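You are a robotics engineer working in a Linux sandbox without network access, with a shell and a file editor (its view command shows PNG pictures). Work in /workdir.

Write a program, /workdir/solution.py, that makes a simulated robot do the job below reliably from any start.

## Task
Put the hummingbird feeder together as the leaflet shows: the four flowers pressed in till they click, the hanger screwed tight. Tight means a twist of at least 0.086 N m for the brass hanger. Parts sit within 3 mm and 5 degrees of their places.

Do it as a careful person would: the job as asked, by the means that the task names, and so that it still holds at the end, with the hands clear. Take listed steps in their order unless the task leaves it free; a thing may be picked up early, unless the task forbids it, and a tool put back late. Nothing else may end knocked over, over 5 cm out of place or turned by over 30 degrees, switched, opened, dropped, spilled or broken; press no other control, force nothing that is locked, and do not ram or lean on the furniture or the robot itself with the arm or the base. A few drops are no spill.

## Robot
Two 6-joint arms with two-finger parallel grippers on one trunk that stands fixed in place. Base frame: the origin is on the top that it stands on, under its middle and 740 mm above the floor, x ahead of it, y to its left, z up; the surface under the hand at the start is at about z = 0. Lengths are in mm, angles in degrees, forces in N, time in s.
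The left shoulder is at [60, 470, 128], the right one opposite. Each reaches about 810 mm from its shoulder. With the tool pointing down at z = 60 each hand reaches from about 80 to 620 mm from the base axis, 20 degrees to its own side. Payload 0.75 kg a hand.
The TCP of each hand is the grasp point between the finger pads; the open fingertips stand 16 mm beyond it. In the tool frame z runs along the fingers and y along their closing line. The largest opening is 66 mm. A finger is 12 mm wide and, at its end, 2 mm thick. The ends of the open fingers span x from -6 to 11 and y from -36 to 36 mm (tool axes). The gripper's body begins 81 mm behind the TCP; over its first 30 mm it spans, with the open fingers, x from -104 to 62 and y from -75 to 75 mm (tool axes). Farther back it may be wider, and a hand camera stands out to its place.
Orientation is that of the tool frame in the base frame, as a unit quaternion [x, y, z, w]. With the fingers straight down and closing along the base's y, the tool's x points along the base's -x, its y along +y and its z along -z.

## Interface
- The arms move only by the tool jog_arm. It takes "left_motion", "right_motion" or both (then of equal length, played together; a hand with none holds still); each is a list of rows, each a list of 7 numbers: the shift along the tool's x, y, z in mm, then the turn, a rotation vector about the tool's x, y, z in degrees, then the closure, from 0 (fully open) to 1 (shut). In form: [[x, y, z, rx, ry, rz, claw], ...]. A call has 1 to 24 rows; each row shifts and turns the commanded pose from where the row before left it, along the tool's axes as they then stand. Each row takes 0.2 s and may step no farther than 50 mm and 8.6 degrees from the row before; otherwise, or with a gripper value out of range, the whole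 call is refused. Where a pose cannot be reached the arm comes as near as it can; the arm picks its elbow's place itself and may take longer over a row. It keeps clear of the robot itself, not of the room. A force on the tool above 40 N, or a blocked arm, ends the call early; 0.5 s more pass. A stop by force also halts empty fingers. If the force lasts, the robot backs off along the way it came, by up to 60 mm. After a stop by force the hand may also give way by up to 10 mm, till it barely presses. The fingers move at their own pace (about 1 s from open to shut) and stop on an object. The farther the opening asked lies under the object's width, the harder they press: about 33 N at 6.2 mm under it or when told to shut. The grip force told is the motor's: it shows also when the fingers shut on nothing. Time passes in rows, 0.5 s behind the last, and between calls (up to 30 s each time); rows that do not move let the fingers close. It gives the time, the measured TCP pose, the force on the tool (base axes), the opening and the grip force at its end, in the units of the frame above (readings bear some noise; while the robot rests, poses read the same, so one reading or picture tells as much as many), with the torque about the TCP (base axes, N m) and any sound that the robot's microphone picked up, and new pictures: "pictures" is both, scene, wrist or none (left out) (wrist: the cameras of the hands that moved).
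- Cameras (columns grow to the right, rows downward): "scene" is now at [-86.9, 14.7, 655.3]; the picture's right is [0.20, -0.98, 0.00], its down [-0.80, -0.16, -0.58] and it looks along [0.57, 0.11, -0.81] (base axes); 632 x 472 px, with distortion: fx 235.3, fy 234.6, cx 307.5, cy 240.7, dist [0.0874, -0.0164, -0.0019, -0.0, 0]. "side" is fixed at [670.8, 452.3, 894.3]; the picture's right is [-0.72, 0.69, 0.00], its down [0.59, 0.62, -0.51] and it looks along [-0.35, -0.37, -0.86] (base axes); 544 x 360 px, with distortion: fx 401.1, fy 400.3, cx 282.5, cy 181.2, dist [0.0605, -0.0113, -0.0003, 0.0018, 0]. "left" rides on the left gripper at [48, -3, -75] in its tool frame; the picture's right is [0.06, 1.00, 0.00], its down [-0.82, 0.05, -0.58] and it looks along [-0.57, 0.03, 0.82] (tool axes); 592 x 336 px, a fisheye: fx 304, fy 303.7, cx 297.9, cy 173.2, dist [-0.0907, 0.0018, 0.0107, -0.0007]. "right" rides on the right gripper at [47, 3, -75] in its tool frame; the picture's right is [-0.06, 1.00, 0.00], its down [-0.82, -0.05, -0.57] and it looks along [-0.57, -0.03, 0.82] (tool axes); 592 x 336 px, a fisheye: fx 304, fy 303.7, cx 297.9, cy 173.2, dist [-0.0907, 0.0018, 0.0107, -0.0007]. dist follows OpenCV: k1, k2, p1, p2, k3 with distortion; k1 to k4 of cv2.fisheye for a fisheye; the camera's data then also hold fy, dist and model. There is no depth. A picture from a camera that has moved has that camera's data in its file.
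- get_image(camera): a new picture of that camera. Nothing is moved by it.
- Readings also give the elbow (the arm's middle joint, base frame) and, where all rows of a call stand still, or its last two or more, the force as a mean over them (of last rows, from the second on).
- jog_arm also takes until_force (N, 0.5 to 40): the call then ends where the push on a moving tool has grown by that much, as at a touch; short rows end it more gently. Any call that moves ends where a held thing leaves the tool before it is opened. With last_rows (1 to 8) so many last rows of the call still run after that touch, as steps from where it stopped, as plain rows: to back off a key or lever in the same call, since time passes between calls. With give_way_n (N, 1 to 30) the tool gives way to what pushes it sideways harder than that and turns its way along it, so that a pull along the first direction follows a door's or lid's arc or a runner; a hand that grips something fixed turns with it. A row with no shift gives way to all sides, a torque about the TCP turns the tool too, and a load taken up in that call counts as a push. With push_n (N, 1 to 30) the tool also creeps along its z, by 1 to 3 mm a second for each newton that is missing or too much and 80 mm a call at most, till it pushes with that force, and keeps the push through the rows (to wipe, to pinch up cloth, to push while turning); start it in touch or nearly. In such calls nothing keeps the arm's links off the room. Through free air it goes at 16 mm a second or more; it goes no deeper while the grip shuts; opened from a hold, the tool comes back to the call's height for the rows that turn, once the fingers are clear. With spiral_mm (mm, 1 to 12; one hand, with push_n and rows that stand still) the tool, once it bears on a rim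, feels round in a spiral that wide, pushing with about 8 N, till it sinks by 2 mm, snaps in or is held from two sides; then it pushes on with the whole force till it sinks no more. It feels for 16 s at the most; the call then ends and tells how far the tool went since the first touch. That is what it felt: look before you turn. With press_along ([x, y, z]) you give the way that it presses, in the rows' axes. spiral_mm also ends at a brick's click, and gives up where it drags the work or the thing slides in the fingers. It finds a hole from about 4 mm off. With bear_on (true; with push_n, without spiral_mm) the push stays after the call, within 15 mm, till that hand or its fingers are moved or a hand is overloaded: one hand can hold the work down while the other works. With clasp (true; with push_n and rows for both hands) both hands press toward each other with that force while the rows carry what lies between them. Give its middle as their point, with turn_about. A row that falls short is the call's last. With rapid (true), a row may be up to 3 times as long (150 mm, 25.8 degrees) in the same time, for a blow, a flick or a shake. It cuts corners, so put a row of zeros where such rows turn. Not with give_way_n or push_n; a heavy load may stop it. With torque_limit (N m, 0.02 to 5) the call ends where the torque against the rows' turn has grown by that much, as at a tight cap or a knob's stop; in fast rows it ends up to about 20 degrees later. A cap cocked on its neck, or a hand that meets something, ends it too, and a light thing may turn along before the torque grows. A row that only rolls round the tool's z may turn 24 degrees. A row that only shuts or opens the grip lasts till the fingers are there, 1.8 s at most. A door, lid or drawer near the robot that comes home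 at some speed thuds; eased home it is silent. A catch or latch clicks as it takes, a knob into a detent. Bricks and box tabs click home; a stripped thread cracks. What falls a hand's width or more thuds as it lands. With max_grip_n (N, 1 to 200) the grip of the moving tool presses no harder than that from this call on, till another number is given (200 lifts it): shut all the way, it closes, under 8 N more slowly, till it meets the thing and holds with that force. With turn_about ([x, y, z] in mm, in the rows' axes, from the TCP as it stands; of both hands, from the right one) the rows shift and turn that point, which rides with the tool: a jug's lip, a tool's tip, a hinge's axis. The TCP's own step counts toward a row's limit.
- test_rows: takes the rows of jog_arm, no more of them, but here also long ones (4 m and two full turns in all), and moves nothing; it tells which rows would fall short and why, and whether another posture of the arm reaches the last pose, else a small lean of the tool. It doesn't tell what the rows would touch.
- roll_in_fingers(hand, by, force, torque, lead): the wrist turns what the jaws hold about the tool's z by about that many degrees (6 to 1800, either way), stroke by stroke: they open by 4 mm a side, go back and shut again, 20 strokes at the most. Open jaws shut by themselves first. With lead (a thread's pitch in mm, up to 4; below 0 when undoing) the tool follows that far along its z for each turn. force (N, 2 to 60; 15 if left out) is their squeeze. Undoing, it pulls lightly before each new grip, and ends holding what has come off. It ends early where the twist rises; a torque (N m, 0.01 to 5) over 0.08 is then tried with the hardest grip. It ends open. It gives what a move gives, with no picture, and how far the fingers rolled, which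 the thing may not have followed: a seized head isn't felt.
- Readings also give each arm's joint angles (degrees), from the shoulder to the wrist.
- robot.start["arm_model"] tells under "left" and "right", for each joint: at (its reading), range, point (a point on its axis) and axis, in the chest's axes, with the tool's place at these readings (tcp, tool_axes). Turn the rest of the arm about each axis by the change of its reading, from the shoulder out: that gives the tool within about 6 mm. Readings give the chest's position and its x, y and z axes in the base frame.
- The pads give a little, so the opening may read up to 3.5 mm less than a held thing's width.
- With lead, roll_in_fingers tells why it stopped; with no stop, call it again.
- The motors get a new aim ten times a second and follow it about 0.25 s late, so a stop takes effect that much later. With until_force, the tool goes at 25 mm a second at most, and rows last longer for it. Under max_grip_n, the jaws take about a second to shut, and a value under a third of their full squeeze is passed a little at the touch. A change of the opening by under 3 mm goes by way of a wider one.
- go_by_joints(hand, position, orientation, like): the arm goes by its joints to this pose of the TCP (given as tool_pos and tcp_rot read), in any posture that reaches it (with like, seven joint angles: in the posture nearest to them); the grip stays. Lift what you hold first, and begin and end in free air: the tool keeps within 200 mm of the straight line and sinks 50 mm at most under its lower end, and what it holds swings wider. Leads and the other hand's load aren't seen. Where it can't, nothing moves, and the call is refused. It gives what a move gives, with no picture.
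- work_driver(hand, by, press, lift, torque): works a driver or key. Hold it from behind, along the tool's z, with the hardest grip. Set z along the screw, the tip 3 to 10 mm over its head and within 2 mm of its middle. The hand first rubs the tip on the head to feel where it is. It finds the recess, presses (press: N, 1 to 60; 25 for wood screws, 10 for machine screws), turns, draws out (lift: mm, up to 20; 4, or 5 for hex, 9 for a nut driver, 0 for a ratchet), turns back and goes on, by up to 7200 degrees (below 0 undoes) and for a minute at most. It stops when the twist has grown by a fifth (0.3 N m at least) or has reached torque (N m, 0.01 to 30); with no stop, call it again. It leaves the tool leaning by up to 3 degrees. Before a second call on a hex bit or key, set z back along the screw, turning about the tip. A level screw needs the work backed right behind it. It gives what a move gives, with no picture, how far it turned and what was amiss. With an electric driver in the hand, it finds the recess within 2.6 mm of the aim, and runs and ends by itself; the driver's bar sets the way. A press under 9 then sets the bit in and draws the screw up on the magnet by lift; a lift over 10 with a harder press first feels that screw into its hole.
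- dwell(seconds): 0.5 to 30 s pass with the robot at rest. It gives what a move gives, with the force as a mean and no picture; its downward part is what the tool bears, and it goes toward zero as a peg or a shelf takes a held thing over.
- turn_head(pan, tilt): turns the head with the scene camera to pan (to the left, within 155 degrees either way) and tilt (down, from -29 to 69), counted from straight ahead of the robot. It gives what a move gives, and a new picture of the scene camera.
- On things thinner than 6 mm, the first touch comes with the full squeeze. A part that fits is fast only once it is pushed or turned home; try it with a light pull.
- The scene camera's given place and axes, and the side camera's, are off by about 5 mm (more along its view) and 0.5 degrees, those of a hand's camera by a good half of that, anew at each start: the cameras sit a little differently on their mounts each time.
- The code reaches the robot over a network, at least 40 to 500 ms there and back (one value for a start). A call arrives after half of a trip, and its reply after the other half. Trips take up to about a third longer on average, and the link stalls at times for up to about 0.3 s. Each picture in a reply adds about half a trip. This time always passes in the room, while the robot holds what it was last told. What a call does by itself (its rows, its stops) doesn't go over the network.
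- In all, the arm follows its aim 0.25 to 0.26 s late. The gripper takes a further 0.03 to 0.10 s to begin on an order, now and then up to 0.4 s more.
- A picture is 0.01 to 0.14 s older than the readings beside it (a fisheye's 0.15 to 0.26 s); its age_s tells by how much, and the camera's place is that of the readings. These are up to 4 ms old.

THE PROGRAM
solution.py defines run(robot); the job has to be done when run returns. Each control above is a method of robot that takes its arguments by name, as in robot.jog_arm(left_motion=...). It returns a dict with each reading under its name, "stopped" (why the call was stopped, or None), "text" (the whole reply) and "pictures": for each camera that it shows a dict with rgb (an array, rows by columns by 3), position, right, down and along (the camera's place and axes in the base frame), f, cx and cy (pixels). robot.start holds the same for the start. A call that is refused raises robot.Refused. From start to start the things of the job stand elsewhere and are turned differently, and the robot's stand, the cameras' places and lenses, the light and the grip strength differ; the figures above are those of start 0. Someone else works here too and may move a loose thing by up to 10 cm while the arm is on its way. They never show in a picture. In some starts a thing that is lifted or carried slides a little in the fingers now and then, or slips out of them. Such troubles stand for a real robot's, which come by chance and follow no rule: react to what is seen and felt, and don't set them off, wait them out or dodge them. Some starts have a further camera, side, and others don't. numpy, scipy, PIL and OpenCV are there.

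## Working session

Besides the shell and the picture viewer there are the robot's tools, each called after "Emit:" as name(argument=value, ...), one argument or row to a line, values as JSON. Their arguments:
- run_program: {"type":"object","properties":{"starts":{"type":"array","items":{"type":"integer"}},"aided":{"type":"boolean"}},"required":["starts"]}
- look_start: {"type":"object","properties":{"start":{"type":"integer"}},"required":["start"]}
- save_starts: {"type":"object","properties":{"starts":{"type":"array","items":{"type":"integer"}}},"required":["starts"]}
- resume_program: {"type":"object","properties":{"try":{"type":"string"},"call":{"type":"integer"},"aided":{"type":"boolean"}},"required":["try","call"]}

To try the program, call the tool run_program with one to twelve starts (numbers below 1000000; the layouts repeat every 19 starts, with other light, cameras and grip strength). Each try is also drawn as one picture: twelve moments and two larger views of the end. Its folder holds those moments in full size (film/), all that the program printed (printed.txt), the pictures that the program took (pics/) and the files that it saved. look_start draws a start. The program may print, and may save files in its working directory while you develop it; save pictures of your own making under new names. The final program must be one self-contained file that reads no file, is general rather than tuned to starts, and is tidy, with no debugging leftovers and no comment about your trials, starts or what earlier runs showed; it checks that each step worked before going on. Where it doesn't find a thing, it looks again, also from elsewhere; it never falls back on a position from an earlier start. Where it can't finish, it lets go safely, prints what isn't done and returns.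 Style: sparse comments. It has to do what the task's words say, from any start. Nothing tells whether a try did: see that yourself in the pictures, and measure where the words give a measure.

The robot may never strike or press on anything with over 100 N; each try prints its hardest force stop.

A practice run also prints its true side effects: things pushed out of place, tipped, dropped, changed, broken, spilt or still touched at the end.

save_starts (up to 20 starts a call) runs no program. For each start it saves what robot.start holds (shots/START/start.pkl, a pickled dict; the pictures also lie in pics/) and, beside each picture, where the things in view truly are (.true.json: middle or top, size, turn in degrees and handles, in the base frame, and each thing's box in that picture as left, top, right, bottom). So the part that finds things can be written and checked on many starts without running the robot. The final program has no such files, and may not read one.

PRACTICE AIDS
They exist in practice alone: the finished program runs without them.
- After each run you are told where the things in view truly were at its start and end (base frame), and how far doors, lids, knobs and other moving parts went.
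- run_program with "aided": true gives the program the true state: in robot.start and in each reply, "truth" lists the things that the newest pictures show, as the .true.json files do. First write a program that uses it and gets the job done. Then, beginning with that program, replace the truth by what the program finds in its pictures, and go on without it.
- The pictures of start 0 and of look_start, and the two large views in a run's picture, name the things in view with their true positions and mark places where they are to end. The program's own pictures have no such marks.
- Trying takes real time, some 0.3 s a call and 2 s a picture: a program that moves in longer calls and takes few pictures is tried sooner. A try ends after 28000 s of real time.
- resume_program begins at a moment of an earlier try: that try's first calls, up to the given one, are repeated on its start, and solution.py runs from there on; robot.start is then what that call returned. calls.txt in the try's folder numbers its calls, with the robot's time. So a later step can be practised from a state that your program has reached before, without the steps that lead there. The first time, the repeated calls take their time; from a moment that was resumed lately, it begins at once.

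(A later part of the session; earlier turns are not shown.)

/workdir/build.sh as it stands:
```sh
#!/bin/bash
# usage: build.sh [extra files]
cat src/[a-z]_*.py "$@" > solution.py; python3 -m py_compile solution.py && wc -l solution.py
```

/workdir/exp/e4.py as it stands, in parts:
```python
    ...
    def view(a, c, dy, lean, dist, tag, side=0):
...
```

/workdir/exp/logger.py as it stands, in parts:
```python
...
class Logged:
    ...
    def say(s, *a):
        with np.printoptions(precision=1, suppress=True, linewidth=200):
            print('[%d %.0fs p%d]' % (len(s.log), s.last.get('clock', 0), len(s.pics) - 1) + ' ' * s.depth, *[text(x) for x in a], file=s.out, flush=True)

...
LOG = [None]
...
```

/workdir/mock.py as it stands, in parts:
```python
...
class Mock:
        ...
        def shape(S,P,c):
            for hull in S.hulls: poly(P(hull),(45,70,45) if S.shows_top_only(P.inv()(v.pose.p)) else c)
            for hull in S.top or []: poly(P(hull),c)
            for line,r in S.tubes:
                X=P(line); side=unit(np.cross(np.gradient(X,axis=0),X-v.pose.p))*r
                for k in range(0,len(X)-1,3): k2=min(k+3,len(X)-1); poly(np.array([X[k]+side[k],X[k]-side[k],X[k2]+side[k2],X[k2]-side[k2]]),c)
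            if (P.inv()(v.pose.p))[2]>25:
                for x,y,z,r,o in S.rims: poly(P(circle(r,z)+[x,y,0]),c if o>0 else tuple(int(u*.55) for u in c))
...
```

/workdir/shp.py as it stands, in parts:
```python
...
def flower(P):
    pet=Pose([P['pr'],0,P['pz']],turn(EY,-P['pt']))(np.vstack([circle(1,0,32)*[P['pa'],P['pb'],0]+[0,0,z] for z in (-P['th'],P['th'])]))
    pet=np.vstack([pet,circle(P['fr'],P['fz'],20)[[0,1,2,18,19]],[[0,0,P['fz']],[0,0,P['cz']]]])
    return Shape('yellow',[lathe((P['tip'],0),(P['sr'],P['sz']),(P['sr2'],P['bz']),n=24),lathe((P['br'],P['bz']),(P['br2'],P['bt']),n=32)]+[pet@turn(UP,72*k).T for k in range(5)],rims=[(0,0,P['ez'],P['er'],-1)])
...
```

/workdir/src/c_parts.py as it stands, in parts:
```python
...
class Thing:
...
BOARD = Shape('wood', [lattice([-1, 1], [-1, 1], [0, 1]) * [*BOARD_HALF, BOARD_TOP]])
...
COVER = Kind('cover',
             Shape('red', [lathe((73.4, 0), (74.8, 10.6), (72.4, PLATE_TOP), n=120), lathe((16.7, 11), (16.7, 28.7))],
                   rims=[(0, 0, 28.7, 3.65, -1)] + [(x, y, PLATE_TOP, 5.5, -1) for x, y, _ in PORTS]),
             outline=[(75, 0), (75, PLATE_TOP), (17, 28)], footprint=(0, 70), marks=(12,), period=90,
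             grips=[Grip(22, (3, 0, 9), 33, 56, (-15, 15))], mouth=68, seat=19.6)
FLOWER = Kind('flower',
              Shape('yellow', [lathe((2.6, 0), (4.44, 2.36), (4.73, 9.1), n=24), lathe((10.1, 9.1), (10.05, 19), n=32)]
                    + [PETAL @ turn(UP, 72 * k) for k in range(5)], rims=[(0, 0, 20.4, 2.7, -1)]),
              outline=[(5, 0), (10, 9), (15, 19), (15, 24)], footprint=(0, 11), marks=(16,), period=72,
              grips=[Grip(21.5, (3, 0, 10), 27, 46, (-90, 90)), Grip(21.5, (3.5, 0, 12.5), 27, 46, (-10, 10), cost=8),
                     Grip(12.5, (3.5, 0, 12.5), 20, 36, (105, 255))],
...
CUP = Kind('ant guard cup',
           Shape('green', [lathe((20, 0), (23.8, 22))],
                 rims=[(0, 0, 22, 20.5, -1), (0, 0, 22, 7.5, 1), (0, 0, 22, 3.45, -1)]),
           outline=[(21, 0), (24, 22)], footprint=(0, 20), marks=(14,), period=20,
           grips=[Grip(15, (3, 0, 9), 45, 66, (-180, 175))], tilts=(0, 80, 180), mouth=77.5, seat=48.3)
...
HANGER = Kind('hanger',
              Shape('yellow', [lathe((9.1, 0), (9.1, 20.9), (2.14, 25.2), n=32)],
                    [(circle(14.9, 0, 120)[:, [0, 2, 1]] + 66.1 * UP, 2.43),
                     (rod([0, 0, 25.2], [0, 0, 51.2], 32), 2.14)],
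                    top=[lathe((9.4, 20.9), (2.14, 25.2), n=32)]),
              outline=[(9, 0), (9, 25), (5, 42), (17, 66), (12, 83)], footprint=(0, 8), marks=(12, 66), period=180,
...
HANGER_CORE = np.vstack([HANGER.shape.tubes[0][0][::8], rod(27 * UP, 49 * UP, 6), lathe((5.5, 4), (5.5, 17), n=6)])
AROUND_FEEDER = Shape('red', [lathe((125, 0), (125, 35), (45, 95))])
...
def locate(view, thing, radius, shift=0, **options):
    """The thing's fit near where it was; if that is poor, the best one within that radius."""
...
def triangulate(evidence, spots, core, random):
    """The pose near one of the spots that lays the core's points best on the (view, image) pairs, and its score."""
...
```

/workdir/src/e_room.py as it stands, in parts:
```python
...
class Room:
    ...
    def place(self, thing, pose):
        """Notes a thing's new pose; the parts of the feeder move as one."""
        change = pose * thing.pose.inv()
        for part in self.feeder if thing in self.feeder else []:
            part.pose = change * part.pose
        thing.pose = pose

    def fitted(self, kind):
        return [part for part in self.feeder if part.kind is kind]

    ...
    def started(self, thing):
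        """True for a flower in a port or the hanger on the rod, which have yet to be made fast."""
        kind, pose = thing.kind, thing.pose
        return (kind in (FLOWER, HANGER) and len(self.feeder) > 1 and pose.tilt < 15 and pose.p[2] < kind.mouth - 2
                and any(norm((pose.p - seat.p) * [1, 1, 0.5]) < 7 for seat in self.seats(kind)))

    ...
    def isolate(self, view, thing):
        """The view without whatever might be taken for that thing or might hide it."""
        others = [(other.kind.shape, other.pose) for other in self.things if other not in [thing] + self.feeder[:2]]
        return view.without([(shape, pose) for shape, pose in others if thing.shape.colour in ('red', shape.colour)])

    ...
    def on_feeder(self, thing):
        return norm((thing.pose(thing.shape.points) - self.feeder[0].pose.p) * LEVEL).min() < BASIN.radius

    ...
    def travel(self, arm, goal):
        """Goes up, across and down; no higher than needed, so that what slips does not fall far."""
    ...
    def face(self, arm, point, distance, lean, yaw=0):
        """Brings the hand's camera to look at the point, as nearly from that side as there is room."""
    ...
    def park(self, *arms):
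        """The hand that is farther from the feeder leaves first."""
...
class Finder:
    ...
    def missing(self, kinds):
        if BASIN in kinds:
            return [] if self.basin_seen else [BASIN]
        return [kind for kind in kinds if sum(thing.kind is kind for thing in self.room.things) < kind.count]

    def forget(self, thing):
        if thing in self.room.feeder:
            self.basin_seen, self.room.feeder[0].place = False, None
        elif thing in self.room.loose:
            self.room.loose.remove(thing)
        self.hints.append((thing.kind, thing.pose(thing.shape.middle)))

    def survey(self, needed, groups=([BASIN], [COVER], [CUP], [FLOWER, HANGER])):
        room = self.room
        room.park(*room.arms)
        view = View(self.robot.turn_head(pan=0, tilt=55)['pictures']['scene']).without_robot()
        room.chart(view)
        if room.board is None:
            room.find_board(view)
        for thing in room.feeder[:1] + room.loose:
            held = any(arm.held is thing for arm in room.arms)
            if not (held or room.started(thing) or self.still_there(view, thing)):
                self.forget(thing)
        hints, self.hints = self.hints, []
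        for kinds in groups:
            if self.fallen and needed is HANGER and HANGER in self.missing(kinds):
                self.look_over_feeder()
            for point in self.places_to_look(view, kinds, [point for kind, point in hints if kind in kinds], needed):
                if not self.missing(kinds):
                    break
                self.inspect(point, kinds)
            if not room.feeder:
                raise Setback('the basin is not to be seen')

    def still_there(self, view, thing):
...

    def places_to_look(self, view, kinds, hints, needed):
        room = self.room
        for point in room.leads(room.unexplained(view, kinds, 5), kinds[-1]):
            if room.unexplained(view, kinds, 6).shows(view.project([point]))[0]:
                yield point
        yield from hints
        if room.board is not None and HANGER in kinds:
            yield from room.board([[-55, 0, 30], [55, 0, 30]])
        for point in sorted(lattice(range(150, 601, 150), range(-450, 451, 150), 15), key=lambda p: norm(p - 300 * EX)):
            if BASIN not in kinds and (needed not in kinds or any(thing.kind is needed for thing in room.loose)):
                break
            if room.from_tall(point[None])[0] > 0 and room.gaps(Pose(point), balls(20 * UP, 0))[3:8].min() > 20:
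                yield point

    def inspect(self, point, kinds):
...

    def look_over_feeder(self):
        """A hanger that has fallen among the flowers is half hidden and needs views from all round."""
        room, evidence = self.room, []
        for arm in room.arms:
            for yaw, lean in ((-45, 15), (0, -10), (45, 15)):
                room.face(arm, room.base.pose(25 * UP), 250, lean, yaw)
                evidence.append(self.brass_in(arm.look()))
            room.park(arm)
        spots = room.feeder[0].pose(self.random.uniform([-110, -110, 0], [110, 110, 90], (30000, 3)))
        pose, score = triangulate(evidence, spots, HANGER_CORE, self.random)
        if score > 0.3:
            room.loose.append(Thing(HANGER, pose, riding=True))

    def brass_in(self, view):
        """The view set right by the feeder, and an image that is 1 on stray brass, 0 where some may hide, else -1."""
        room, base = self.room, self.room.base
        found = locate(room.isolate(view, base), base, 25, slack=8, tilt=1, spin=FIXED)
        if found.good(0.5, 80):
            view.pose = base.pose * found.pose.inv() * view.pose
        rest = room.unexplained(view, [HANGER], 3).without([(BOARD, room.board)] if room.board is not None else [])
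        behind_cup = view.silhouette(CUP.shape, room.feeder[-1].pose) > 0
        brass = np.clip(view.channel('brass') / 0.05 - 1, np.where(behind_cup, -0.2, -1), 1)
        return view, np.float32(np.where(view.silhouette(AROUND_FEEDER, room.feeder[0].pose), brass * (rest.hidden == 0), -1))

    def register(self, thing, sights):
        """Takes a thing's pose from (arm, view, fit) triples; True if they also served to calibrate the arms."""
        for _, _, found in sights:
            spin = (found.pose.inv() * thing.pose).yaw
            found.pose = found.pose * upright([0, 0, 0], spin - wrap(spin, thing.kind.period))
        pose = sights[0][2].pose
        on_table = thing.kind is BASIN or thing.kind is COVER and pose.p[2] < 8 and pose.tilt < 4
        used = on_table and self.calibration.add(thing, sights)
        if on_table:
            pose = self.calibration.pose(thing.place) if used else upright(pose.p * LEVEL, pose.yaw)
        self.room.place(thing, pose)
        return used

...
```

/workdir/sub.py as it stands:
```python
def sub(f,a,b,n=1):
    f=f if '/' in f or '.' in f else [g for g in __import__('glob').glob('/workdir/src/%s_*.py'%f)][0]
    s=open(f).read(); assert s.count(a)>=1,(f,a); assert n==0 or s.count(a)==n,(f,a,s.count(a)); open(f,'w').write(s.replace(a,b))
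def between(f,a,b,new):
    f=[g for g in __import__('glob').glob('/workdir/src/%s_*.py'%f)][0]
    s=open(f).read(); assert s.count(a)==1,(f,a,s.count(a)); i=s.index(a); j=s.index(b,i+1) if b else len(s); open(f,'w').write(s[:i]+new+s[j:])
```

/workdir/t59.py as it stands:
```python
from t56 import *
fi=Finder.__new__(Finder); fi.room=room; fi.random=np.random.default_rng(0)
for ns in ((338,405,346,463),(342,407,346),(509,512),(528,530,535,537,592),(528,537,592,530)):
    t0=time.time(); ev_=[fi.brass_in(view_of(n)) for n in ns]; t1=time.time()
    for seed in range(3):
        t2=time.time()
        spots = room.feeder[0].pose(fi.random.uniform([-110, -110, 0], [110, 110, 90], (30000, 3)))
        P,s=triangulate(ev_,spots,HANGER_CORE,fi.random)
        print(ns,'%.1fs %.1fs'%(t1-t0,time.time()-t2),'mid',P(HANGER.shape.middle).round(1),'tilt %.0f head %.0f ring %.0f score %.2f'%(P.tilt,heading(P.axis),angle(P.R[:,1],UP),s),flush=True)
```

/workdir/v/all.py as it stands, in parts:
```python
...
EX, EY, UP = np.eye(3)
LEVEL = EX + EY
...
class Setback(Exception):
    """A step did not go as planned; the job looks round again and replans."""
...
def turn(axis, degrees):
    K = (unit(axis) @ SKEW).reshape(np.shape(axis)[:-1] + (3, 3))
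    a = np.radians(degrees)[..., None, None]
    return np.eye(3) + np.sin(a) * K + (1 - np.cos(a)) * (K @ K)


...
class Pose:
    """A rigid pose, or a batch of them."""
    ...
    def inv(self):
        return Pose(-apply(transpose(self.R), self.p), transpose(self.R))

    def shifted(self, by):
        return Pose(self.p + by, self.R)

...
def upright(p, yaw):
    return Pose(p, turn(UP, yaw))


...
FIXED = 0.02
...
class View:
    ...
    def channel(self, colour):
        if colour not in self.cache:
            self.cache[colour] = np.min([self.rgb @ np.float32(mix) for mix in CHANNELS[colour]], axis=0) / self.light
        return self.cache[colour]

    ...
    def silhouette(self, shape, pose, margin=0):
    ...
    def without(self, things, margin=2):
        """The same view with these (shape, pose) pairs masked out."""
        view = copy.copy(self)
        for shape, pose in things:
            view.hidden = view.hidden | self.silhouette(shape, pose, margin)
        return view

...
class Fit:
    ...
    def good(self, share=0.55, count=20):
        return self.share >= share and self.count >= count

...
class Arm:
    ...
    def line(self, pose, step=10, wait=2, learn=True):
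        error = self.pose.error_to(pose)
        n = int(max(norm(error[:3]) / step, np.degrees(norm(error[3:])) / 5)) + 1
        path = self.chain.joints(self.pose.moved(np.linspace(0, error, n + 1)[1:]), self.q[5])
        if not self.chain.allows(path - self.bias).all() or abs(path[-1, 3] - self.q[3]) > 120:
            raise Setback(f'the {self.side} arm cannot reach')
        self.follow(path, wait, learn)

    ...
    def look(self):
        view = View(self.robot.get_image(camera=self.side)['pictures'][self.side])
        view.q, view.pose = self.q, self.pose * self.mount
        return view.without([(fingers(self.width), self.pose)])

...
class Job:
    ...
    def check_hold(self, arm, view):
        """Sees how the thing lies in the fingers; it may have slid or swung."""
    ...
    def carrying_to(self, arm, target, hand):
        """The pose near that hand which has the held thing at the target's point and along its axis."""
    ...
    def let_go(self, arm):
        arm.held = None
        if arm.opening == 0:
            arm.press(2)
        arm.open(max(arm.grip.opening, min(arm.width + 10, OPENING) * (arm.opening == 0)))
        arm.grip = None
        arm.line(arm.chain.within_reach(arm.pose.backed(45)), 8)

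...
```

View /workdir/runs/026_start3103/film.png

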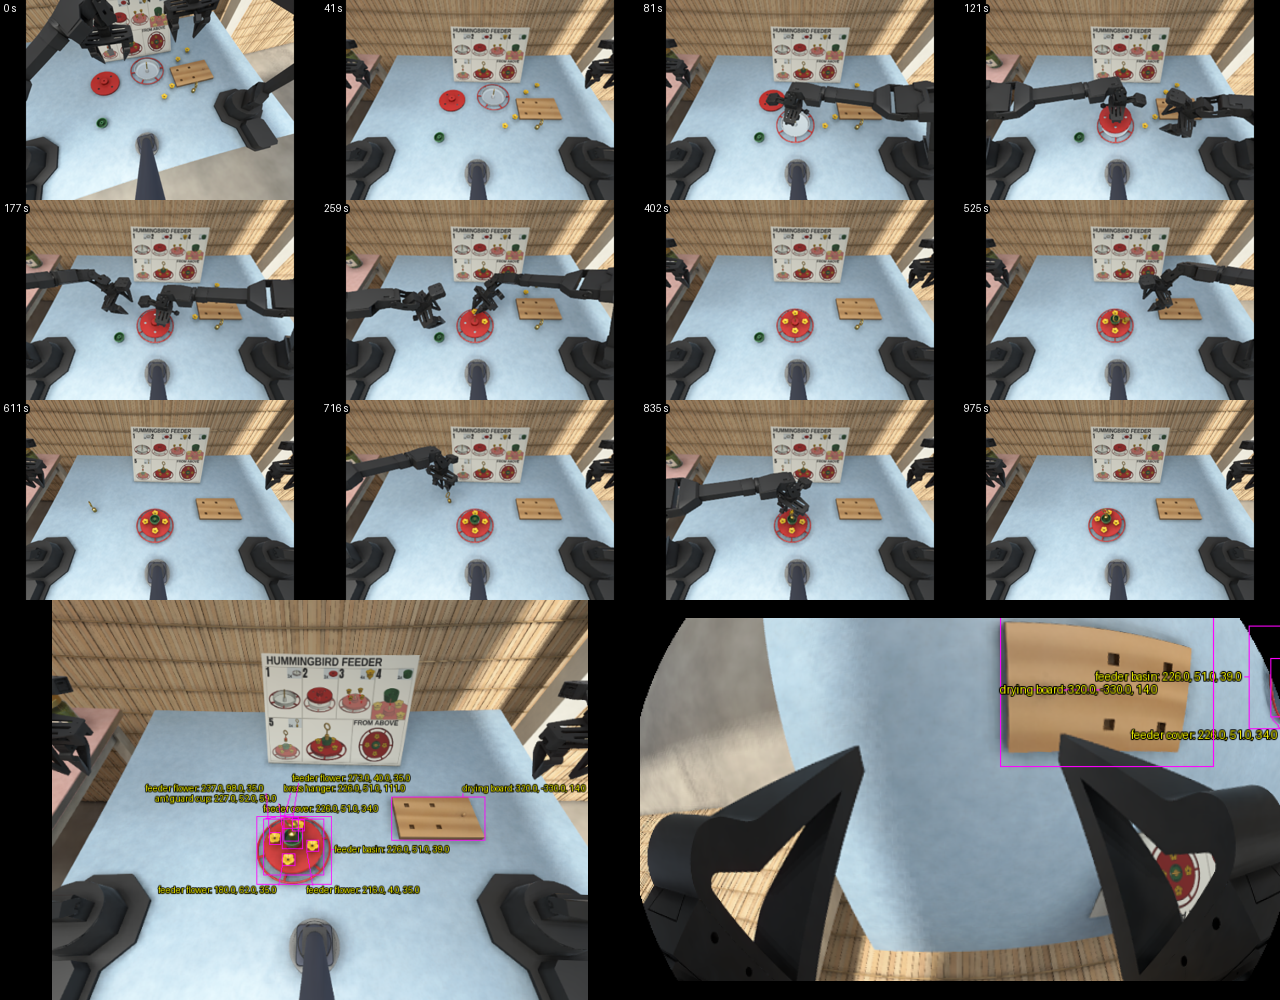

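```bash
cd /workdir && cat > /tmp/e.py <<'EOF'
from sub import *
sub('e', """            if self.fallen and needed is HANGER and HANGER in self.missing(kinds):
                self.look_over_feeder()
            for point in self.places_to_look(view, kinds, [point for kind, point in hints if kind in kinds], needed):
                if not self.missing(kinds):
                    break
                self.inspect(point, kinds)
            if not room.feeder:
                raise Setback('the basin is not to be seen')
""", """            self.look_for(kinds, self.likely_places(view, kinds, [point for kind, point in hints if kind in kinds]))
            if self.fallen and needed is HANGER and needed in kinds:
                self.look_over_feeder()
            self.look_for(kinds, self.other_places(kinds, needed))
            if not room.feeder:
                raise Setback('the basin is not to be seen')

    def look_for(self, kinds, places):
        for point in places:
            if not self.missing(kinds):
                break
            self.inspect(point, kinds)
""")
sub('e', "    def places_to_look(self, view, kinds, hints, needed):", "    def likely_places(self, view, kinds, hints):")
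sub('e', """            yield from room.board([[-55, 0, 30], [55, 0, 30]])
""", """            yield from room.board([[-55, 0, 30], [55, 0, 30]])

    def other_places(self, kinds, needed):
        room = self.room
""")
between('e', "    def look_over_feeder(", "    def register(", '''    def look_over_feeder(self):
        """A hanger that has fallen among the flowers is half hidden and needs views from all round."""
        room, evidence = self.room, []
        seen = [thing for thing in room.loose if thing.kind is HANGER]
        if any(thing.riding or room.started(thing) or not room.on_feeder(thing) for thing in seen):
            return
        for arm in room.arms:
            for yaw, lean in ((-45, 15), (0, -10), (45, 15)):
                room.face(arm, room.base.pose(25 * UP), 250, lean, yaw)
                evidence.append(self.brass_in(arm.look()))
            room.park(arm)
        spots = room.feeder[0].pose(self.random.uniform([-110, -110, 0], [110, 110, 90], (30000, 3)))
        pose, score = triangulate(evidence, spots, HANGER_CORE, self.random)
        if score > 0.25:
            room.loose = [thing for thing in room.loose if thing not in seen] + [Thing(HANGER, pose, riding=True)]

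    def brass_in(self, view):
        """The view set right by the feeder, and an image that is 1 on stray brass, 0 where some may hide, else -1."""
        room, base = self.room, self.room.base
        found = locate(room.isolate(view, base), base, 25, slack=8, tilt=1, spin=FIXED)
        if found.good(0.5, 80):
            view.pose = base.pose * found.pose.inv() * view.pose
        alike = [(FLOWER.shape, flower.pose) for flower in room.fitted(FLOWER)] + [(base.shape.inset, base.pose)]
        rest = view.without(alike + [(BOARD, room.board)] * (room.board is not None), 3)
        behind_cup = view.silhouette(CUP.shape, room.feeder[-1].pose) > 0
        brass = np.clip(view.channel('brass') / 0.05 - 1, np.where(behind_cup, -0.2, -1), 1) * (rest.hidden == 0)
        return view, np.float32(np.where(view.silhouette(AROUND_FEEDER, room.feeder[0].pose), brass, -1))

''')
EOF
PYTHONPATH=. python3 /tmp/e.py && python3 t59.py | cut -c1-120 | awk 'NR%3==1' && grep -n "tw " runs/026_start3103/notes.txt | tail -8 | cut -c1-150; tail -8 runs/026_start3103/notes.txt | cut -c1-250; ./build.sh exp/logger.py exp/resume_3103.py
```

```text
(338, 405, 346, 463) 0.5s 1.5s mid [223.8 -11.8  71.1] tilt 68 head 96 ring 147 score 0.53
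(342, 407, 346) 0.3s 1.2s mid [227.2 -11.3  72.7] tilt 71 head 104 ring 31 score 0.59
(509, 512) 0.2s 0.8s mid [237.6 -11.6  63.1] tilt 52 head 121 ring 138 score 0.88
(528, 530, 535, 537, 592) 0.6s 1.8s mid [249.   20.5  40.6] tilt 96 head 97 ring 171 score 0.43
(528, 537, 592, 530) 0.4s 1.2s mid [248.9  20.5  41.8] tilt 99 head 97 ring 10 score 0.42
361:[253 936s p75]     tw 149.22 0.12 [224.1  48.5 131.7] F [ 1.7 -4.7  9.4] 4.60
362:[254 938s p75]     tw 149.33 0.02 [224.1  48.6 131.7] F [-0.1 -0.3 -0.5] 4.60
371:[260 948s p76]     tw 0.35 0.10 [222.8  56.1 131.7] F [-2.1  0.6 10.2] 4.60
372:[261 950s p76]     tw 30.48 0.22 [224.3  56.3 131.6] F [-0.4  0.5  9.1] 4.60
373:[262 951s p76]     tw 36.46 0.23 [224.7  56.3 131.6] F [-2.1 -0.2 12.5] 4.60
374:[263 952s p76]     tw 42.32 0.27 [224.9  56.2 131.4] F [-1.2  0.2 12.3] 4.70
375:[264 954s p76]     tw 48.20 0.28 [226.2  56.6 131.7] F [-2.8  1.4 12.4] 4.70
377:[265 955s p76]      tw 48.49 0.06 [226.1  57.3 131.4] F [-2.4  4.8  0.1] 4.60
[270 967s p77]    accept left hanger<227.9 56.0 70.3 y-116 t0.0>
[272 967s p79]      locate -> p78 cover fit<225.4 60.9 19.1 y-84 t0.2> 0.95/235
[272 967s p79]      locate -> p78 hanger fit<224.9 62.1 70.9 y-114 t0.0> 0.93/108
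[272 967s p79]      locate -> p79 cover fit<223.8 58.5 18.9 y-88 t1.1> 0.87/231
[272 967s p79]      locate -> p79 hanger fit<224.7 59.5 69.0 y-114 t0.0> 0.81/52
[272 967s p79]     measure -> hanger<225.8 59.7 70.3 y-116 t0.0> cover<226.1 60.2 19.6 y-102 t0.0> rel <0.6 -0.2 50.7 y-14 t0.0> (true [226.  51. 111.] 65.00 0 (70.00 153.00) err [-0.2  8.7 -0.2]) (true [226.  51.  34.] 77.00 0 (20.00 48.00) err [ 0.
[273 971s p79] travel -> left <299.9 470.1 227.9 y180 t180.0> err [ 0.6 -0.2  0.3 -0.   0.3 -0.1] [  2.6 -22.5 112.1  -6.   91.3   1.4]
[274 975s p79] travel -> right <299.9 -469.9 227.9 y180 t180.0> err [-1.5 -1.2 -0.6  0.1  0.1 -0.2] [ -0.5 -23.3 113.7  -2.1  90.5   1.5]
2068 solution.py
```

Emit:
resume_program(
  try="024_start3103",
  call=489,
  aided=true,
)

```text
start 3103: the program ran to its end; ended at 1238 s after 117 calls; force stops 0; side effects: none; picture: runs/027_start3103/film.png
truly, at the start (base frame, mm): feeder basin middle [402.0, -95.0, 39.0], turned 88.0 degrees; feeder cover middle [380.0, 143.0, 14.0], turned 132.0 degrees; ant guard cup middle [154.0, 179.0, 11.0], turned 168.0 degrees; brass hanger middle [209.0, -300.0, 42.0], turned 160.0 degrees; feeder flower middle [211.0, -140.0, 12.0], turned 142.0 degrees; feeder flower middle [481.0, -364.0, 12.0], turned -77.0 degrees; feeder flower middle [262.0, -198.0, 12.0], turned -69.0 degrees; feeder flower middle [428.0, -288.0, 12.0], turned -46.0 degrees; drying board middle [320.0, -330.0, 14.0], turned -90.0 degrees; feeder leaflet middle [618.0, -67.0, 133.0], turned -92.0 degrees
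truly, at the end (base frame, mm): feeder basin middle [223.0, 12.0, 39.0], turned 121.0 degrees; feeder cover middle [223.0, 11.0, 34.0], turned 90.0 degrees; ant guard cup middle [223.0, 13.0, 59.0], turned -173.0 degrees; brass hanger middle [170.0, 409.0, 7.0], turned -22.0 degrees; feeder flower middle [223.0, -37.0, 35.0], turned 135.0 degrees; feeder flower middle [223.0, 59.0, 35.0], turned 40.0 degrees; feeder flower middle [271.0, 11.0, 35.0], turned 105.0 degrees; feeder flower middle [175.0, 11.0, 35.0], turned -8.0 degrees; drying board middle [320.0, -330.0, 14.0], turned -90.0 degrees
Setback: the left arm stopped: out of reach
Setback: the left arm stopped: out of reach
Setback: the left arm stopped: out of reach
Setback: the left arm stopped: out of reach
Setback: the left arm stopped: out of reach
Setback: the left arm stopped: out of reach
Setback: the left arm stopped: out of reach
Setback: the left arm stopped: out of reach
Setback: the left arm stopped: out of reach
Setback: the left arm stopped: out of reach
Setback: the left arm stopped: out of reach
Not done: hanger
```

```bash
cd /workdir; grep -v "^\[[0-9]* [0-9]*s p[0-9]*\] *\(tw\|open\|press\|nudge\|locate\)" runs/027_start3103/notes.txt | cut -c1-240 | sed -n 22,130p
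```

```text
[19 1003s p9]  register -> basin<225.4 15.5 0.0 y0 t0.0> (true [223.  12.  39.] 121.00 0 (0.00 78.00) err [ 2.4  3.5 -0.1]) [-2.1  0.2 -0.   5.8 -1.2 -0.2] [-0.4  0.1 -0.3  2.1 -0.7 -1.9]
[20 1008s p9] travel -> left <299.9 470.1 227.9 y180 t180.0> err [ 0.3  0.5  0.5 -0.3  0.5 -0.4] [  2.4 -22.3 112.2  -6.   91.7   1. ]
[21 1012s p9] travel -> right <299.9 -469.9 227.9 y180 t180.0> err [-0.2 -0.2  0.4 -0.1  0.2 -0.1] [  0.5 -22.5 112.7  -2.3  90.9   2.1]
[22 1013s p10] feeder basin [223.  12.  39.] 121.00 0
[22 1013s p10] feeder cover [223.  11.  34.] 90.00 0
[22 1013s p10] ant guard cup [223.  13.  59.] -173.00 0
[22 1013s p10] brass hanger [170. 409.   7.] -22.00 96
[22 1013s p10] feeder flower [223. -37.  35.] 135.00 0
[22 1013s p10] feeder flower [223.  59.  35.] 40.00 0
[22 1013s p10] feeder flower [271.  11.  35.] 105.00 0
[22 1013s p10] feeder flower [175.  11.  35.] -8.00 0
[22 1013s p10] drying board [ 320. -330.   14.] -90.00 0
[23 1018s p10] travel -> right <213.6 -32.4 159.2 y-109 t180.0> err [-0.3 -0.5  0.4  0.1  0.2  0.3] [71.  21.2 74.1 -1.9 85.5  1. ]
[24 1018s p11] flower fit<223.5 -35.0 28.9 y45 t0.1> 1.00/61
[24 1018s p11] flower fit<272.1 13.4 25.4 y84 t1.0> 0.98/50
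[24 1018s p11] flower fit<224.3 59.9 26.8 y22 t0.4> 0.73/37
[24 1018s p11] flower fit<176.7 12.6 27.0 y-25 t0.7> 1.00/49
[24 1018s p11] advance hanger
[24 1018s p11]  survey hanger
[25 1023s p11]   travel -> right <299.9 -469.9 227.9 y180 t180.0> err [ 0.2 -0.4  1.  -0.2  0.1 -0.3] [  0.5 -22.5 112.6  -2.4  90.9   2.3]
[26 1024s p12]   inspect [159. 381.  12.] (flower hanger)
[27 1027s p12]    travel -> left <135.7 400.0 163.1 y138 t170.0> err [-0.1  2.3 -2.2  0.  -0.1  0. ] [-39.9 -43.5 139.   -5.7  95.5   0.1]
[28 1027s p13]    recognise -> [162. 390.  12.] (p13 hanger fit<156.6 375.0 11.2 y157 t95.9> 0.85/109)
[28 1027s p13]    register -> hanger<156.6 375.0 11.2 y157 t95.9> (true [170. 409.   7.] -22.00 96 (-7.00 21.00) err [2.3 3.1 0.1])
[28 1027s p13]  basin_spot -> [220.   0.   0.] 0.00 7.85
[28 1027s p13]  plan -> 0 (grip34 90) <335.1 319.9 11.2 y120 t96.0> <368.5 339.1 19.2 y-150 t174.0> False
[28 1027s p13]  reach_for left hanger<156.6 375.0 11.2 y157 t95.9> grip34 <174.5 409.3 18.9 y-113 t163.9>
[29 1035s p13]    >> left hand out of reach, approached as far as the arm can: row 18 (row 18: the arm would meet the robot's body; short by 13.0 mm and 0.0 degrees)
[29 1035s p13]    SETBACK the left arm stopped: out of reach
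[29 1035s p13] recover left
[29 1035s p13] recover right
[29 1035s p13] advance hanger
[29 1035s p13]  survey hanger
[30 1039s p13]   travel -> left <299.9 470.1 227.9 y180 t180.0> err [-0.5  0.7 -3.6 -0.   0.7  0.3] [  2.3 -22.4 113.   -5.8  91.1   0.1]
[32 1041s p14]  basin_spot -> [220.   0.   0.] 0.00 7.85
[32 1041s p14]  plan -> 0 (grip35 -105) <315.1 179.9 11.2 y120 t96.0> <340.6 194.6 18.9 y30 t171.0> False
[32 1041s p14]  reach_for left hanger<156.6 375.0 11.2 y157 t95.9> grip35 <170.6 401.0 18.6 y63 t162.7>
[33 1048s p14]   travel -> left <180.7 386.3 75.8 y63 t162.7> err [-0.2  1.  -1.2 -0.1  0.  -0.2] [-38.5 -20.5 143.6  -1.1  74.7  73.5]
[35 1049s p15]    >> left hand out of reach, approached as far as the arm can: row 1 (row 1: the arm would meet the robot's body; short by 7.0 mm and 0.0 degrees)
[35 1049s p15]    SETBACK the left arm stopped: out of reach
[35 1049s p15] recover left
[35 1049s p15]  let_go left
[37 1053s p15]   line -> left <187.5 376.4 115.1 y63 t162.5> err [-1.3  0.1 -1.8  0.6  0.4  0.7] F [ 0.5  0.5 -3.2]
[37 1053s p15] recover right
[37 1053s p15] advance hanger
[37 1053s p15]  survey hanger
[38 1057s p15]   travel -> left <299.9 470.1 227.9 y180 t180.0> err [ 0.4  0.4 -1.   0.5  0.3 -0. ] [  1.7 -22.5 112.6  -5.3  91.2  -0.1]
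[40 1060s p16]  basin_spot -> [220.   0.   0.] 0.00 7.85
[40 1060s p16]  plan -> 0 (grip35 -50) <230.0 300.0 0.0 y90 t0.0> <238.1 291.9 40.0 y135 t130.0> False
[40 1060s p16]  reach_for left hanger<157.1 374.3 12.0 y157 t96.3> grip35 <175.0 411.3 18.8 y76 t132.8>
[41 1066s p16]   travel -> left <199.3 448.0 59.5 y76 t132.8> err [-0.7  0.4  0.7  0.1  0.2 -0.1] [ 26.6  -1.3 142.2 -28.7  83.5 146.8]
[43 1068s p17]    >> left hand out of reach, approached as far as the arm can: row 4 (row 4: the arm would meet the robot's body; short by 4.0 mm and 0.0 degrees)
[43 1068s p17]    SETBACK the left arm stopped: out of reach
[43 1068s p17] recover left
[43 1068s p17]  let_go left
[45 1072s p17]   line -> left <210.4 456.5 67.3 y77 t133.4> err [-5.5 -3.4 -2.  -0.4  0.8 -0.8] F [-0.2 -0.8 -5. ]
[45 1072s p17] recover right
[45 1072s p17] advance hanger
[45 1072s p17]  survey hanger
[46 1077s p17]   travel -> left <299.9 470.1 227.9 y180 t180.0> err [-1.6 -2.3 -1.3 -0.8  0.1 -0.6] [  2.2 -22.9 113.   -6.6  91.1   0.9]
[48 1079s p18]  basin_spot -> [220.   0.   0.] 0.00 7.85
[48 1079s p18]  plan -> 0 (grip35 -50) <230.0 300.0 0.0 y90 t0.0> <239.9 305.7 40.0 y-150 t130.0> False
[48 1079s p18]  reach_for left hanger<158.8 375.5 12.0 y157 t95.6> grip35 <176.5 412.4 19.2 y76 t133.4>
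[49 1086s p18]   travel -> left <200.5 448.8 60.5 y76 t133.4> err [ 0.3  0.5 -1.1  0.2  0.1  0. ] [ 26.4  -1.5 142.1 -28.7  82.9 146.3]
[51 1088s p19]   line -> left <185.3 426.4 34.6 y76 t133.4> err [ 4.5  2.6  1.7  0.1 -0.5  0.3] F [4.6 2.8 4.1]
[53 1090s p20]    >> left hand out of reach, approached as far as the arm can: row 1 (row 1: the arm would meet the robot's body; short by 7.0 mm and 0.0 degrees)
[53 1090s p20]    SETBACK the left arm stopped: out of reach
[53 1090s p20] recover left
[53 1090s p20]  let_go left
[55 1093s p20]   line -> left <210.4 455.2 67.1 y76 t134.1> err [-7.1 -4.6 -2.6 -0.4  1.1 -0.7] F [ 1.  -0.8 -4.2]
[55 1093s p20] recover right
[55 1093s p20] advance hanger
[55 1093s p20]  survey hanger
[56 1098s p20]   travel -> left <299.9 470.1 227.9 y180 t180.0> err [-4.6 -2.  -1.9 -0.7  0.8 -0.6] [  2.2 -23.  113.2  -6.5  91.7   0.8]
[58 1101s p21]  basin_spot -> [220.   0.   0.] 0.00 7.85
[58 1101s p21]  plan -> 0 (grip35 -50) <370.0 340.0 0.0 y90 t0.0> <379.9 345.7 40.0 y-150 t130.0> False
[58 1101s p21]  reach_for left hanger<157.8 374.7 11.8 y157 t96.5> grip35 <175.6 411.8 18.5 y76 t132.6>
[59 1107s p21]   travel -> left <199.7 448.7 59.1 y76 t132.6> err [-0.5  0.6 -0.1  0.1  0.1  0.2] [ 27.1  -1.  142.3 -28.9  83.2 147. ]
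[61 1109s p22]    >> left hand out of reach, approached as far as the arm can: row 4 (row 4: the arm would meet the robot's body; short by 5.0 mm and 0.0 degrees)
[61 1109s p22]    SETBACK the left arm stopped: out of reach
[61 1109s p22] recover left
[61 1109s p22]  let_go left
[63 1113s p22]   line -> left <210.1 455.8 67.2 y77 t133.0> err [-2.3 -2.2 -1.2 -0.2  0.6 -0.5] F [ 2.1  0.3 -2.4]
[63 1113s p22] recover right
[63 1113s p22] advance hanger
[63 1113s p22]  survey hanger
[64 1118s p22]   travel -> left <299.9 470.1 227.9 y180 t180.0> err [-1.4 -1.6 -0.4 -0.7  0.1 -0.4] [  2.3 -22.9 112.8  -6.5  91.3   0.9]
[66 1120s p23]  basin_spot -> [220.   0.   0.] 0.00 7.85
[66 1120s p23]  plan -> 0 (grip35 -50) <370.0 340.0 0.0 y90 t0.0> <370.0 328.6 40.0 y90 t130.0> False
[66 1120s p23]  reach_for left hanger<158.8 375.3 11.9 y157 t95.9> grip35 <176.5 412.3 19.0 y76 t133.2>
[67 1127s p23]   travel -> left <200.6 448.8 60.1 y76 t133.2> err [-0.6 -0.2  0.2 -0.   0.2  0.1] [ 26.6  -1.5 142.2 -28.9  83.2 146.4]
[69 1129s p24]   line -> left <185.8 426.3 34.3 y76 t133.2> err [ 3.4  2.9  2.   0.3 -0.6  0.7] F [4.6 2.6 5. ]
[71 1131s p25]    >> left hand out of reach, approached as far as the arm can: row 1 (row 1: the arm would meet the robot's body; short by 7.0 mm and 0.0 degrees)
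[71 1131s p25]    SETBACK the left arm stopped: out of reach
[71 1131s p25] recover left
[71 1131s p25]  let_go left
[73 1134s p25]   line -> left <210.3 455.1 66.6 y77 t134.0> err [-5.6 -3.6 -3.5 -0.3  1.2 -1.3] F [-0.9 -0.8 -4.1]
[73 1134s p25] recover right
[73 1134s p25] advance hanger
[73 1134s p25]  survey hanger
[74 1139s p25]   travel -> left <299.9 470.1 227.9 y180 t180.0> err [-0.7 -2.9 -1.9 -0.7  0.7 -0.9] [  2.  -22.4 112.7  -6.5  91.5   1. ]
[76 1141s p26]  basin_spot -> [220.   0.   0.] 0.00 7.85
[76 1141s p26]  plan -> 0 (grip35 -50) <230.0 300.0 0.0 y90 t0.0> <238.1 291.9 40.0 y135 t130.0> False
[76 1141s p26]  reach_for left hanger<158.3 374.7 11.7 y157 t96.3> grip35 <176.0 411.8 18.5 y76 t132.8>
[77 1148s p26]   travel -> left <200.1 448.6 59.3 y76 t132.8> err [-0.4 -0.2  1.1  0.2  0.1  0. ] [ 26.6  -1.4 142.2 -28.9  83.4 146.6]
[79 1150s p27]    >> left hand out of reach, approached as far as the arm can: row 4 (row 4: the arm would meet the robot's body; short by 3.0 mm and 0.0 degrees)
[79 1150s p27]    SETBACK the left arm stopped: out of reach
[79 1150s p27] recover left
[79 1150s p27]  let_go left
```

View /workdir/runs/027_start3103/film.png

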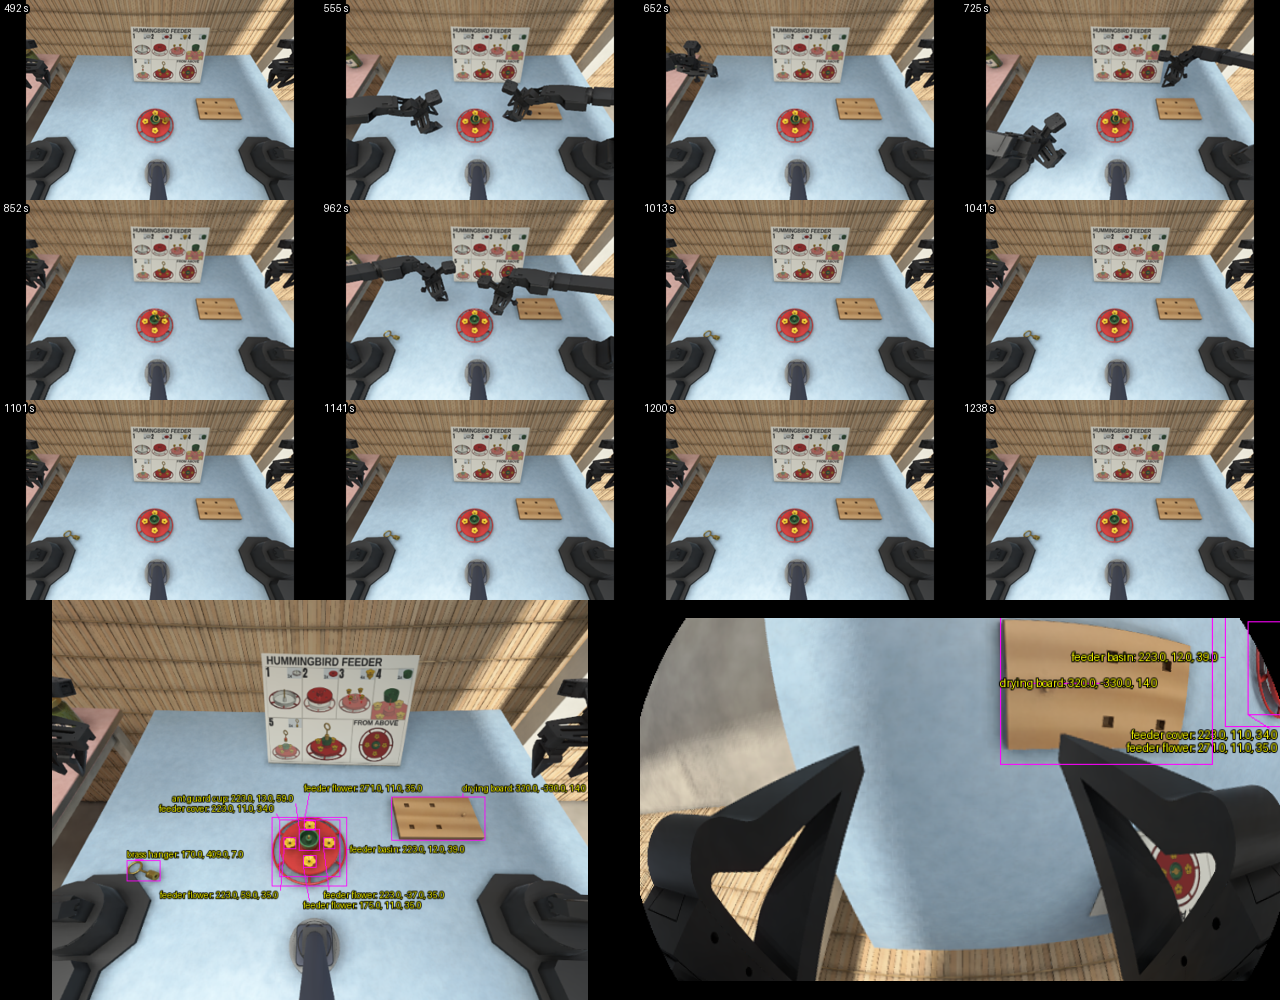

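```bash
cd /workdir && cat > exp/lay.py <<'EOF'


SCENES = [((29, 40, 32.1), -90), ((42, 42, 32.1), 225), ((32, 32, 32.1), 150), ((-30, -30, 32.1), 225), ((75, -75, 0), 135), ((-40, 29, 32.1), 0)]
_mount = Job.mount
def mount(s, arm, seat, hand):
    if arm.held.kind is not HANGER or not SCENES: return _mount(s, arm, seat, hand)
    global CLOCK_LIMIT
    CLOCK_LIMIT = LOG[0].last['clock'] + 600
    (point, way), thing, base = SCENES[0], arm.held, s.room.base
    target = Pose(base.pose(np.array(point) - (COVER.seat - 5) * UP), turn(UP, base.pose.yaw + way) @ turn(EY, 24))
    LOG[0].say('SCENE', point, way, target)
    s.room.travel(arm, s.carrying_to(arm, Pose(target.p + 60 * UP), hand))
    s.check_hold(arm, arm.look())
    arm.line(s.carrying_to(arm, target.shifted(45 * UP), arm.pose), 7)
    arm.line(s.carrying_to(arm, target, arm.pose), 6)
    SCENES.pop(0)
    s.room.place(thing, upright(target.p * LEVEL, 0)); s.let_go(arm); s.finder.forget(thing); s.setbacks = 0
    raise Setback('laid on the feeder')
Job.mount = mount
EOF
./build.sh exp/logger.py exp/lay.py exp/resume_3103.py
```

```text
2087 solution.py
```

Emit:
resume_program(
  try="024_start3103",
  call=299,
  aided=true,
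)

```text
start 3103: the program ran to its end; ended at 1257 s after 305 calls; force stops 0; side effects: none; picture: runs/028_start3103/film.png
truly, at the start (base frame, mm): feeder basin middle [402.0, -95.0, 39.0], turned 88.0 degrees; feeder cover middle [380.0, 143.0, 14.0], turned 132.0 degrees; ant guard cup middle [154.0, 179.0, 11.0], turned 168.0 degrees; brass hanger middle [209.0, -300.0, 42.0], turned 160.0 degrees; feeder flower middle [211.0, -140.0, 12.0], turned 142.0 degrees; feeder flower middle [481.0, -364.0, 12.0], turned -77.0 degrees; feeder flower middle [262.0, -198.0, 12.0], turned -69.0 degrees; feeder flower middle [428.0, -288.0, 12.0], turned -46.0 degrees; drying board middle [320.0, -330.0, 14.0], turned -90.0 degrees; feeder leaflet middle [618.0, -67.0, 133.0], turned -92.0 degrees
truly, at the end (base frame, mm): feeder basin middle [209.0, 6.0, 39.0], turned 119.0 degrees; feeder cover middle [209.0, 7.0, 34.0], turned 94.0 degrees; ant guard cup middle [210.0, 7.0, 59.0], turned 180.0 degrees; brass hanger middle [194.0, -23.0, 39.0], turned 98.0 degrees; feeder flower middle [212.0, -42.0, 37.0], turned 127.0 degrees; feeder flower middle [205.0, 54.0, 35.0], turned 44.0 degrees; feeder flower middle [257.0, 10.0, 35.0], turned 104.0 degrees; feeder flower middle [161.0, 3.0, 35.0], turned -4.0 degrees; drying board middle [320.0, -330.0, 14.0], turned -90.0 degrees; feeder leaflet middle [618.0, -67.0, 133.0], turned -92.0 degrees
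Setback: laid on the feeder
Setback: the hanger is not properly gripped
Setback: no hanger is within reach
Setback: no hanger is within reach
Setback: no hanger is within reach
Setback: no hanger is within reach
Setback: no hanger is within reach
Setback: no hanger is within reach
Setback: no hanger is within reach
7, in send
    reply = self.robot.jog_arm(**{self.side + '_motion': rows[first:first + 24]})
  File "solution.py", line 1904, in call
    if s.last.get('clock', 0) > CLOCK_LIMIT: raise TimeoutError('clock')
                                             ^^^^^^^^^^^^^^^^^^^^^^^^^^^
TimeoutError: clock
```

```bash
cd /workdir; grep -v "^\[[0-9]* [0-9]*s p[0-9]*\] *\(tw\|open\|press\|nudge\|locate\|travel\)" runs/028_start3103/notes.txt | cut -c1-220 | awk '/SCENE/{f=1} f' | head -70
```

```text
[80 655s p33]  SCENE (29 40 32.10) -90 <264.8 -15.7 37.1 y179 t24.0>
[82 660s p34]  check_hold -> p34 hanger fit<262.7 -17.0 97.9 y-60 t0.1> 0.68/30 in hand <0.1 -0.1 60.8 y-180 t179.7> w 4.60
[83 662s p34]  line -> left <240.0 -14.9 137.6 y118 t155.8> err [-0.7  1.  -4.1  0.1  0.3 -0.1] F [ 3.5 -9.7 -0.8]
[84 665s p34]  line -> left <240.0 -14.9 92.6 y118 t155.8> err [ 0.5  0.2 -0.1  0.2  0.   0.1] F [ 0.4 -0.6  1.6]
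[84 665s p34]  let_go left
[87 670s p34]   line -> left <221.1 -14.7 133.0 y118 t156.2> err [2.  0.6 0.2 0.  0.1 0.5] F [ 0.1 -0.9 -3.2]
[87 670s p34]  forget hanger<264.8 -15.7 0.0 y0 t0.0>
[87 670s p34]  SETBACK laid on the feeder
[87 670s p34] recover left
[87 670s p34] recover right
[87 670s p34] advance hanger
[87 670s p34]  survey hanger
[89 676s p35]   inspect [273. -18.  12.] (flower hanger)
[91 681s p36]    recognise -> [228.  36.  12.] None
[91 681s p36]    recognise -> [261.  21.  12.] None
[91 681s p36]    recognise -> [246.  45.  12.] None
[91 681s p36]    recognise -> [276.   6.  12.] None
[91 681s p36]   inspect [246.  -6.  12.] (flower hanger)
[93 692s p37]    recognise -> [225.  33.  12.] None
[93 692s p37]    recognise -> [264.  18.  12.] None
[93 692s p37]    recognise -> [246.  36.  12.] None
[93 692s p37]    recognise -> [216.  72.  12.] None
[93 692s p37]   inspect [264.8 -15.7  40.5] (flower hanger)
[95 704s p38]    recognise -> [228.  27.  12.] None
[95 704s p38]    recognise -> [261.  15.  12.] None
[95 704s p38]    recognise -> [219.  60.  12.] None
[95 704s p38]    recognise -> [246.  36.  12.] None
[95 704s p38]   inspect [ 323.7 -382.9   30. ] (flower hanger)
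[97 715s p39]   inspect [ 324.6 -273.    30. ] (flower hanger)
[113 746s p46]   triangulate -> <264.4 -13.6 40.9 y-56 t46.0> 0.71 mid [235.6  -9.3  69. ] head 171.49 (true [231. -14.  69.] 121.00 43 (25.00 113.00) err [4.6 4.7 0. ])
[113 746s p46]  plan -> 0 (grip11 -60) <309.7 200.0 11.2 y90 t96.0> <324.3 200.0 21.0 y-0 t144.0> False
[113 746s p46]  reach_for left hanger<264.4 -13.6 40.9 y-56 t46.0> grip11 <262.6 -13.3 58.4 y171 t166.0>
[115 754s p47]   follow_feeder -> hanger<264.2 -15.2 40.9 y-56 t46.0> (true [231. -14.  69.] 121.00 43 (25.00 113.00) err [4.3 3.1 0. ])
[116 757s p47]   line -> left <267.6 -15.7 79.7 y171 t166.0> err [ 2.1  2.8 -3.8  0.4  0.2  0. ] F [  6.9 -10.6  -0.3]
[117 757s p48]   follow_feeder -> hanger<264.6 -16.0 40.9 y-56 t46.0> (true [231. -14.  69.] 121.00 43 (25.00 113.00) err [4.7 2.4 0. ])
[118 759s p48]   line -> left <262.7 -15.7 58.4 y171 t166.0> err [ 4.2  2.5  6.1 -0.4 -0.1  0.5] F [ 6.6 -7.9  3.7]
[119 759s p49]   follow_feeder -> hanger<264.2 -16.2 40.9 y-56 t46.0> (true [231. -14.  69.] 121.00 43 (25.00 113.00) err [4.4 2.2 0. ])
[120 761s p49]   line -> left <262.3 -15.9 58.4 y171 t166.0> err [ 4.6  1.5  6.2 -0.6 -0.3  0.5] F [-4.2 10.8  9. ]
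[121 762s p49]   line -> left <262.3 -15.9 58.4 y171 t166.0> err [ 4.5 -0.9  6.  -0.2 -0.3  0.2] F [-3.1 12.  10.7]
[122 764s p49]   line -> left <262.3 -15.9 58.4 y171 t166.0> err [ 4.3 -0.4  6.4 -1.2 -0.8  0.4] F [ 6.5 -7.2  8.2]
[123 765s p49]   line -> left <262.3 -15.9 58.4 y171 t166.0> err [ 4.2 -0.9  6.  -0.4 -0.3  0.2] F [ 0.2  6.3 11.8]
[124 766s p49]   line -> left <262.3 -15.9 58.4 y171 t166.0> err [ 4.1 -0.8  5.9 -0.8 -0.5  0.3] F [ 5.7 -1.7 19. ]
[125 768s p49]   line -> left <262.3 -15.9 58.4 y171 t166.0> err [ 4.  -0.7  5.9 -0.8 -0.5  0.4] F [ 4.7  1.3 19.6]
[125 768s p49]  close_on left hanger<264.2 -16.2 40.9 y-56 t46.0>
[126 769s p49]   forget hanger<264.2 -16.2 40.9 y-56 t46.0>
[126 769s p49]   SETBACK the hanger is not properly gripped
[126 769s p49] recover left
[126 769s p49]  let_go left
[128 772s p49]    >> heard: pop
[129 774s p49]   line -> left <259.6 -24.1 93.1 y170 t165.3> err [-12.   -3.  -17.4   1.4   0.8  -1. ] F [-5.7 11.1 -0.5]
[129 774s p49] recover right
[129 774s p49] advance hanger
[129 774s p49]  survey hanger
[131 781s p50]   inspect [219.  -9.  12.] (flower hanger)
[133 785s p51]    recognise -> [282.  87.  12.] None
[133 785s p51]    recognise -> [222.  27.  12.] None
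[133 785s p51]    recognise -> [159.  66.  12.] None
[133 785s p51]    recognise -> [216.  75.  12.] None
[133 785s p51]   inspect [235.4 -11.8  69. ] (flower hanger)
[135 794s p52]    recognise -> [153.  48.  12.] None
[135 794s p52]    recognise -> [270.  63.  12.] None
[135 794s p52]    recognise -> [243.  27.  12.] None
[135 794s p52]    recognise -> [210.  51.  12.] None
[135 794s p52]   inspect [ 323.9 -382.8   30. ] (flower hanger)
[137 807s p53]    recognise -> [663. 288.  12.] None
[137 807s p53]    recognise -> [672. 306.  12.] None
[137 807s p53]    recognise -> [699. 180.  12.] None
[137 807s p53]    recognise -> [654. 270.  12.] None
[137 807s p53]   inspect [ 324.6 -272.8   30. ] (flower hanger)
[153 840s p60]   triangulate -> <250.6 -13.4 49.8 y-83 t100.1> 0.61 mid [211.  -18.2  42.7] head -173.06 (true [194. -23.  39.] 98.00 96 (25.00 53.00) err [17.   4.8  3.7])
```

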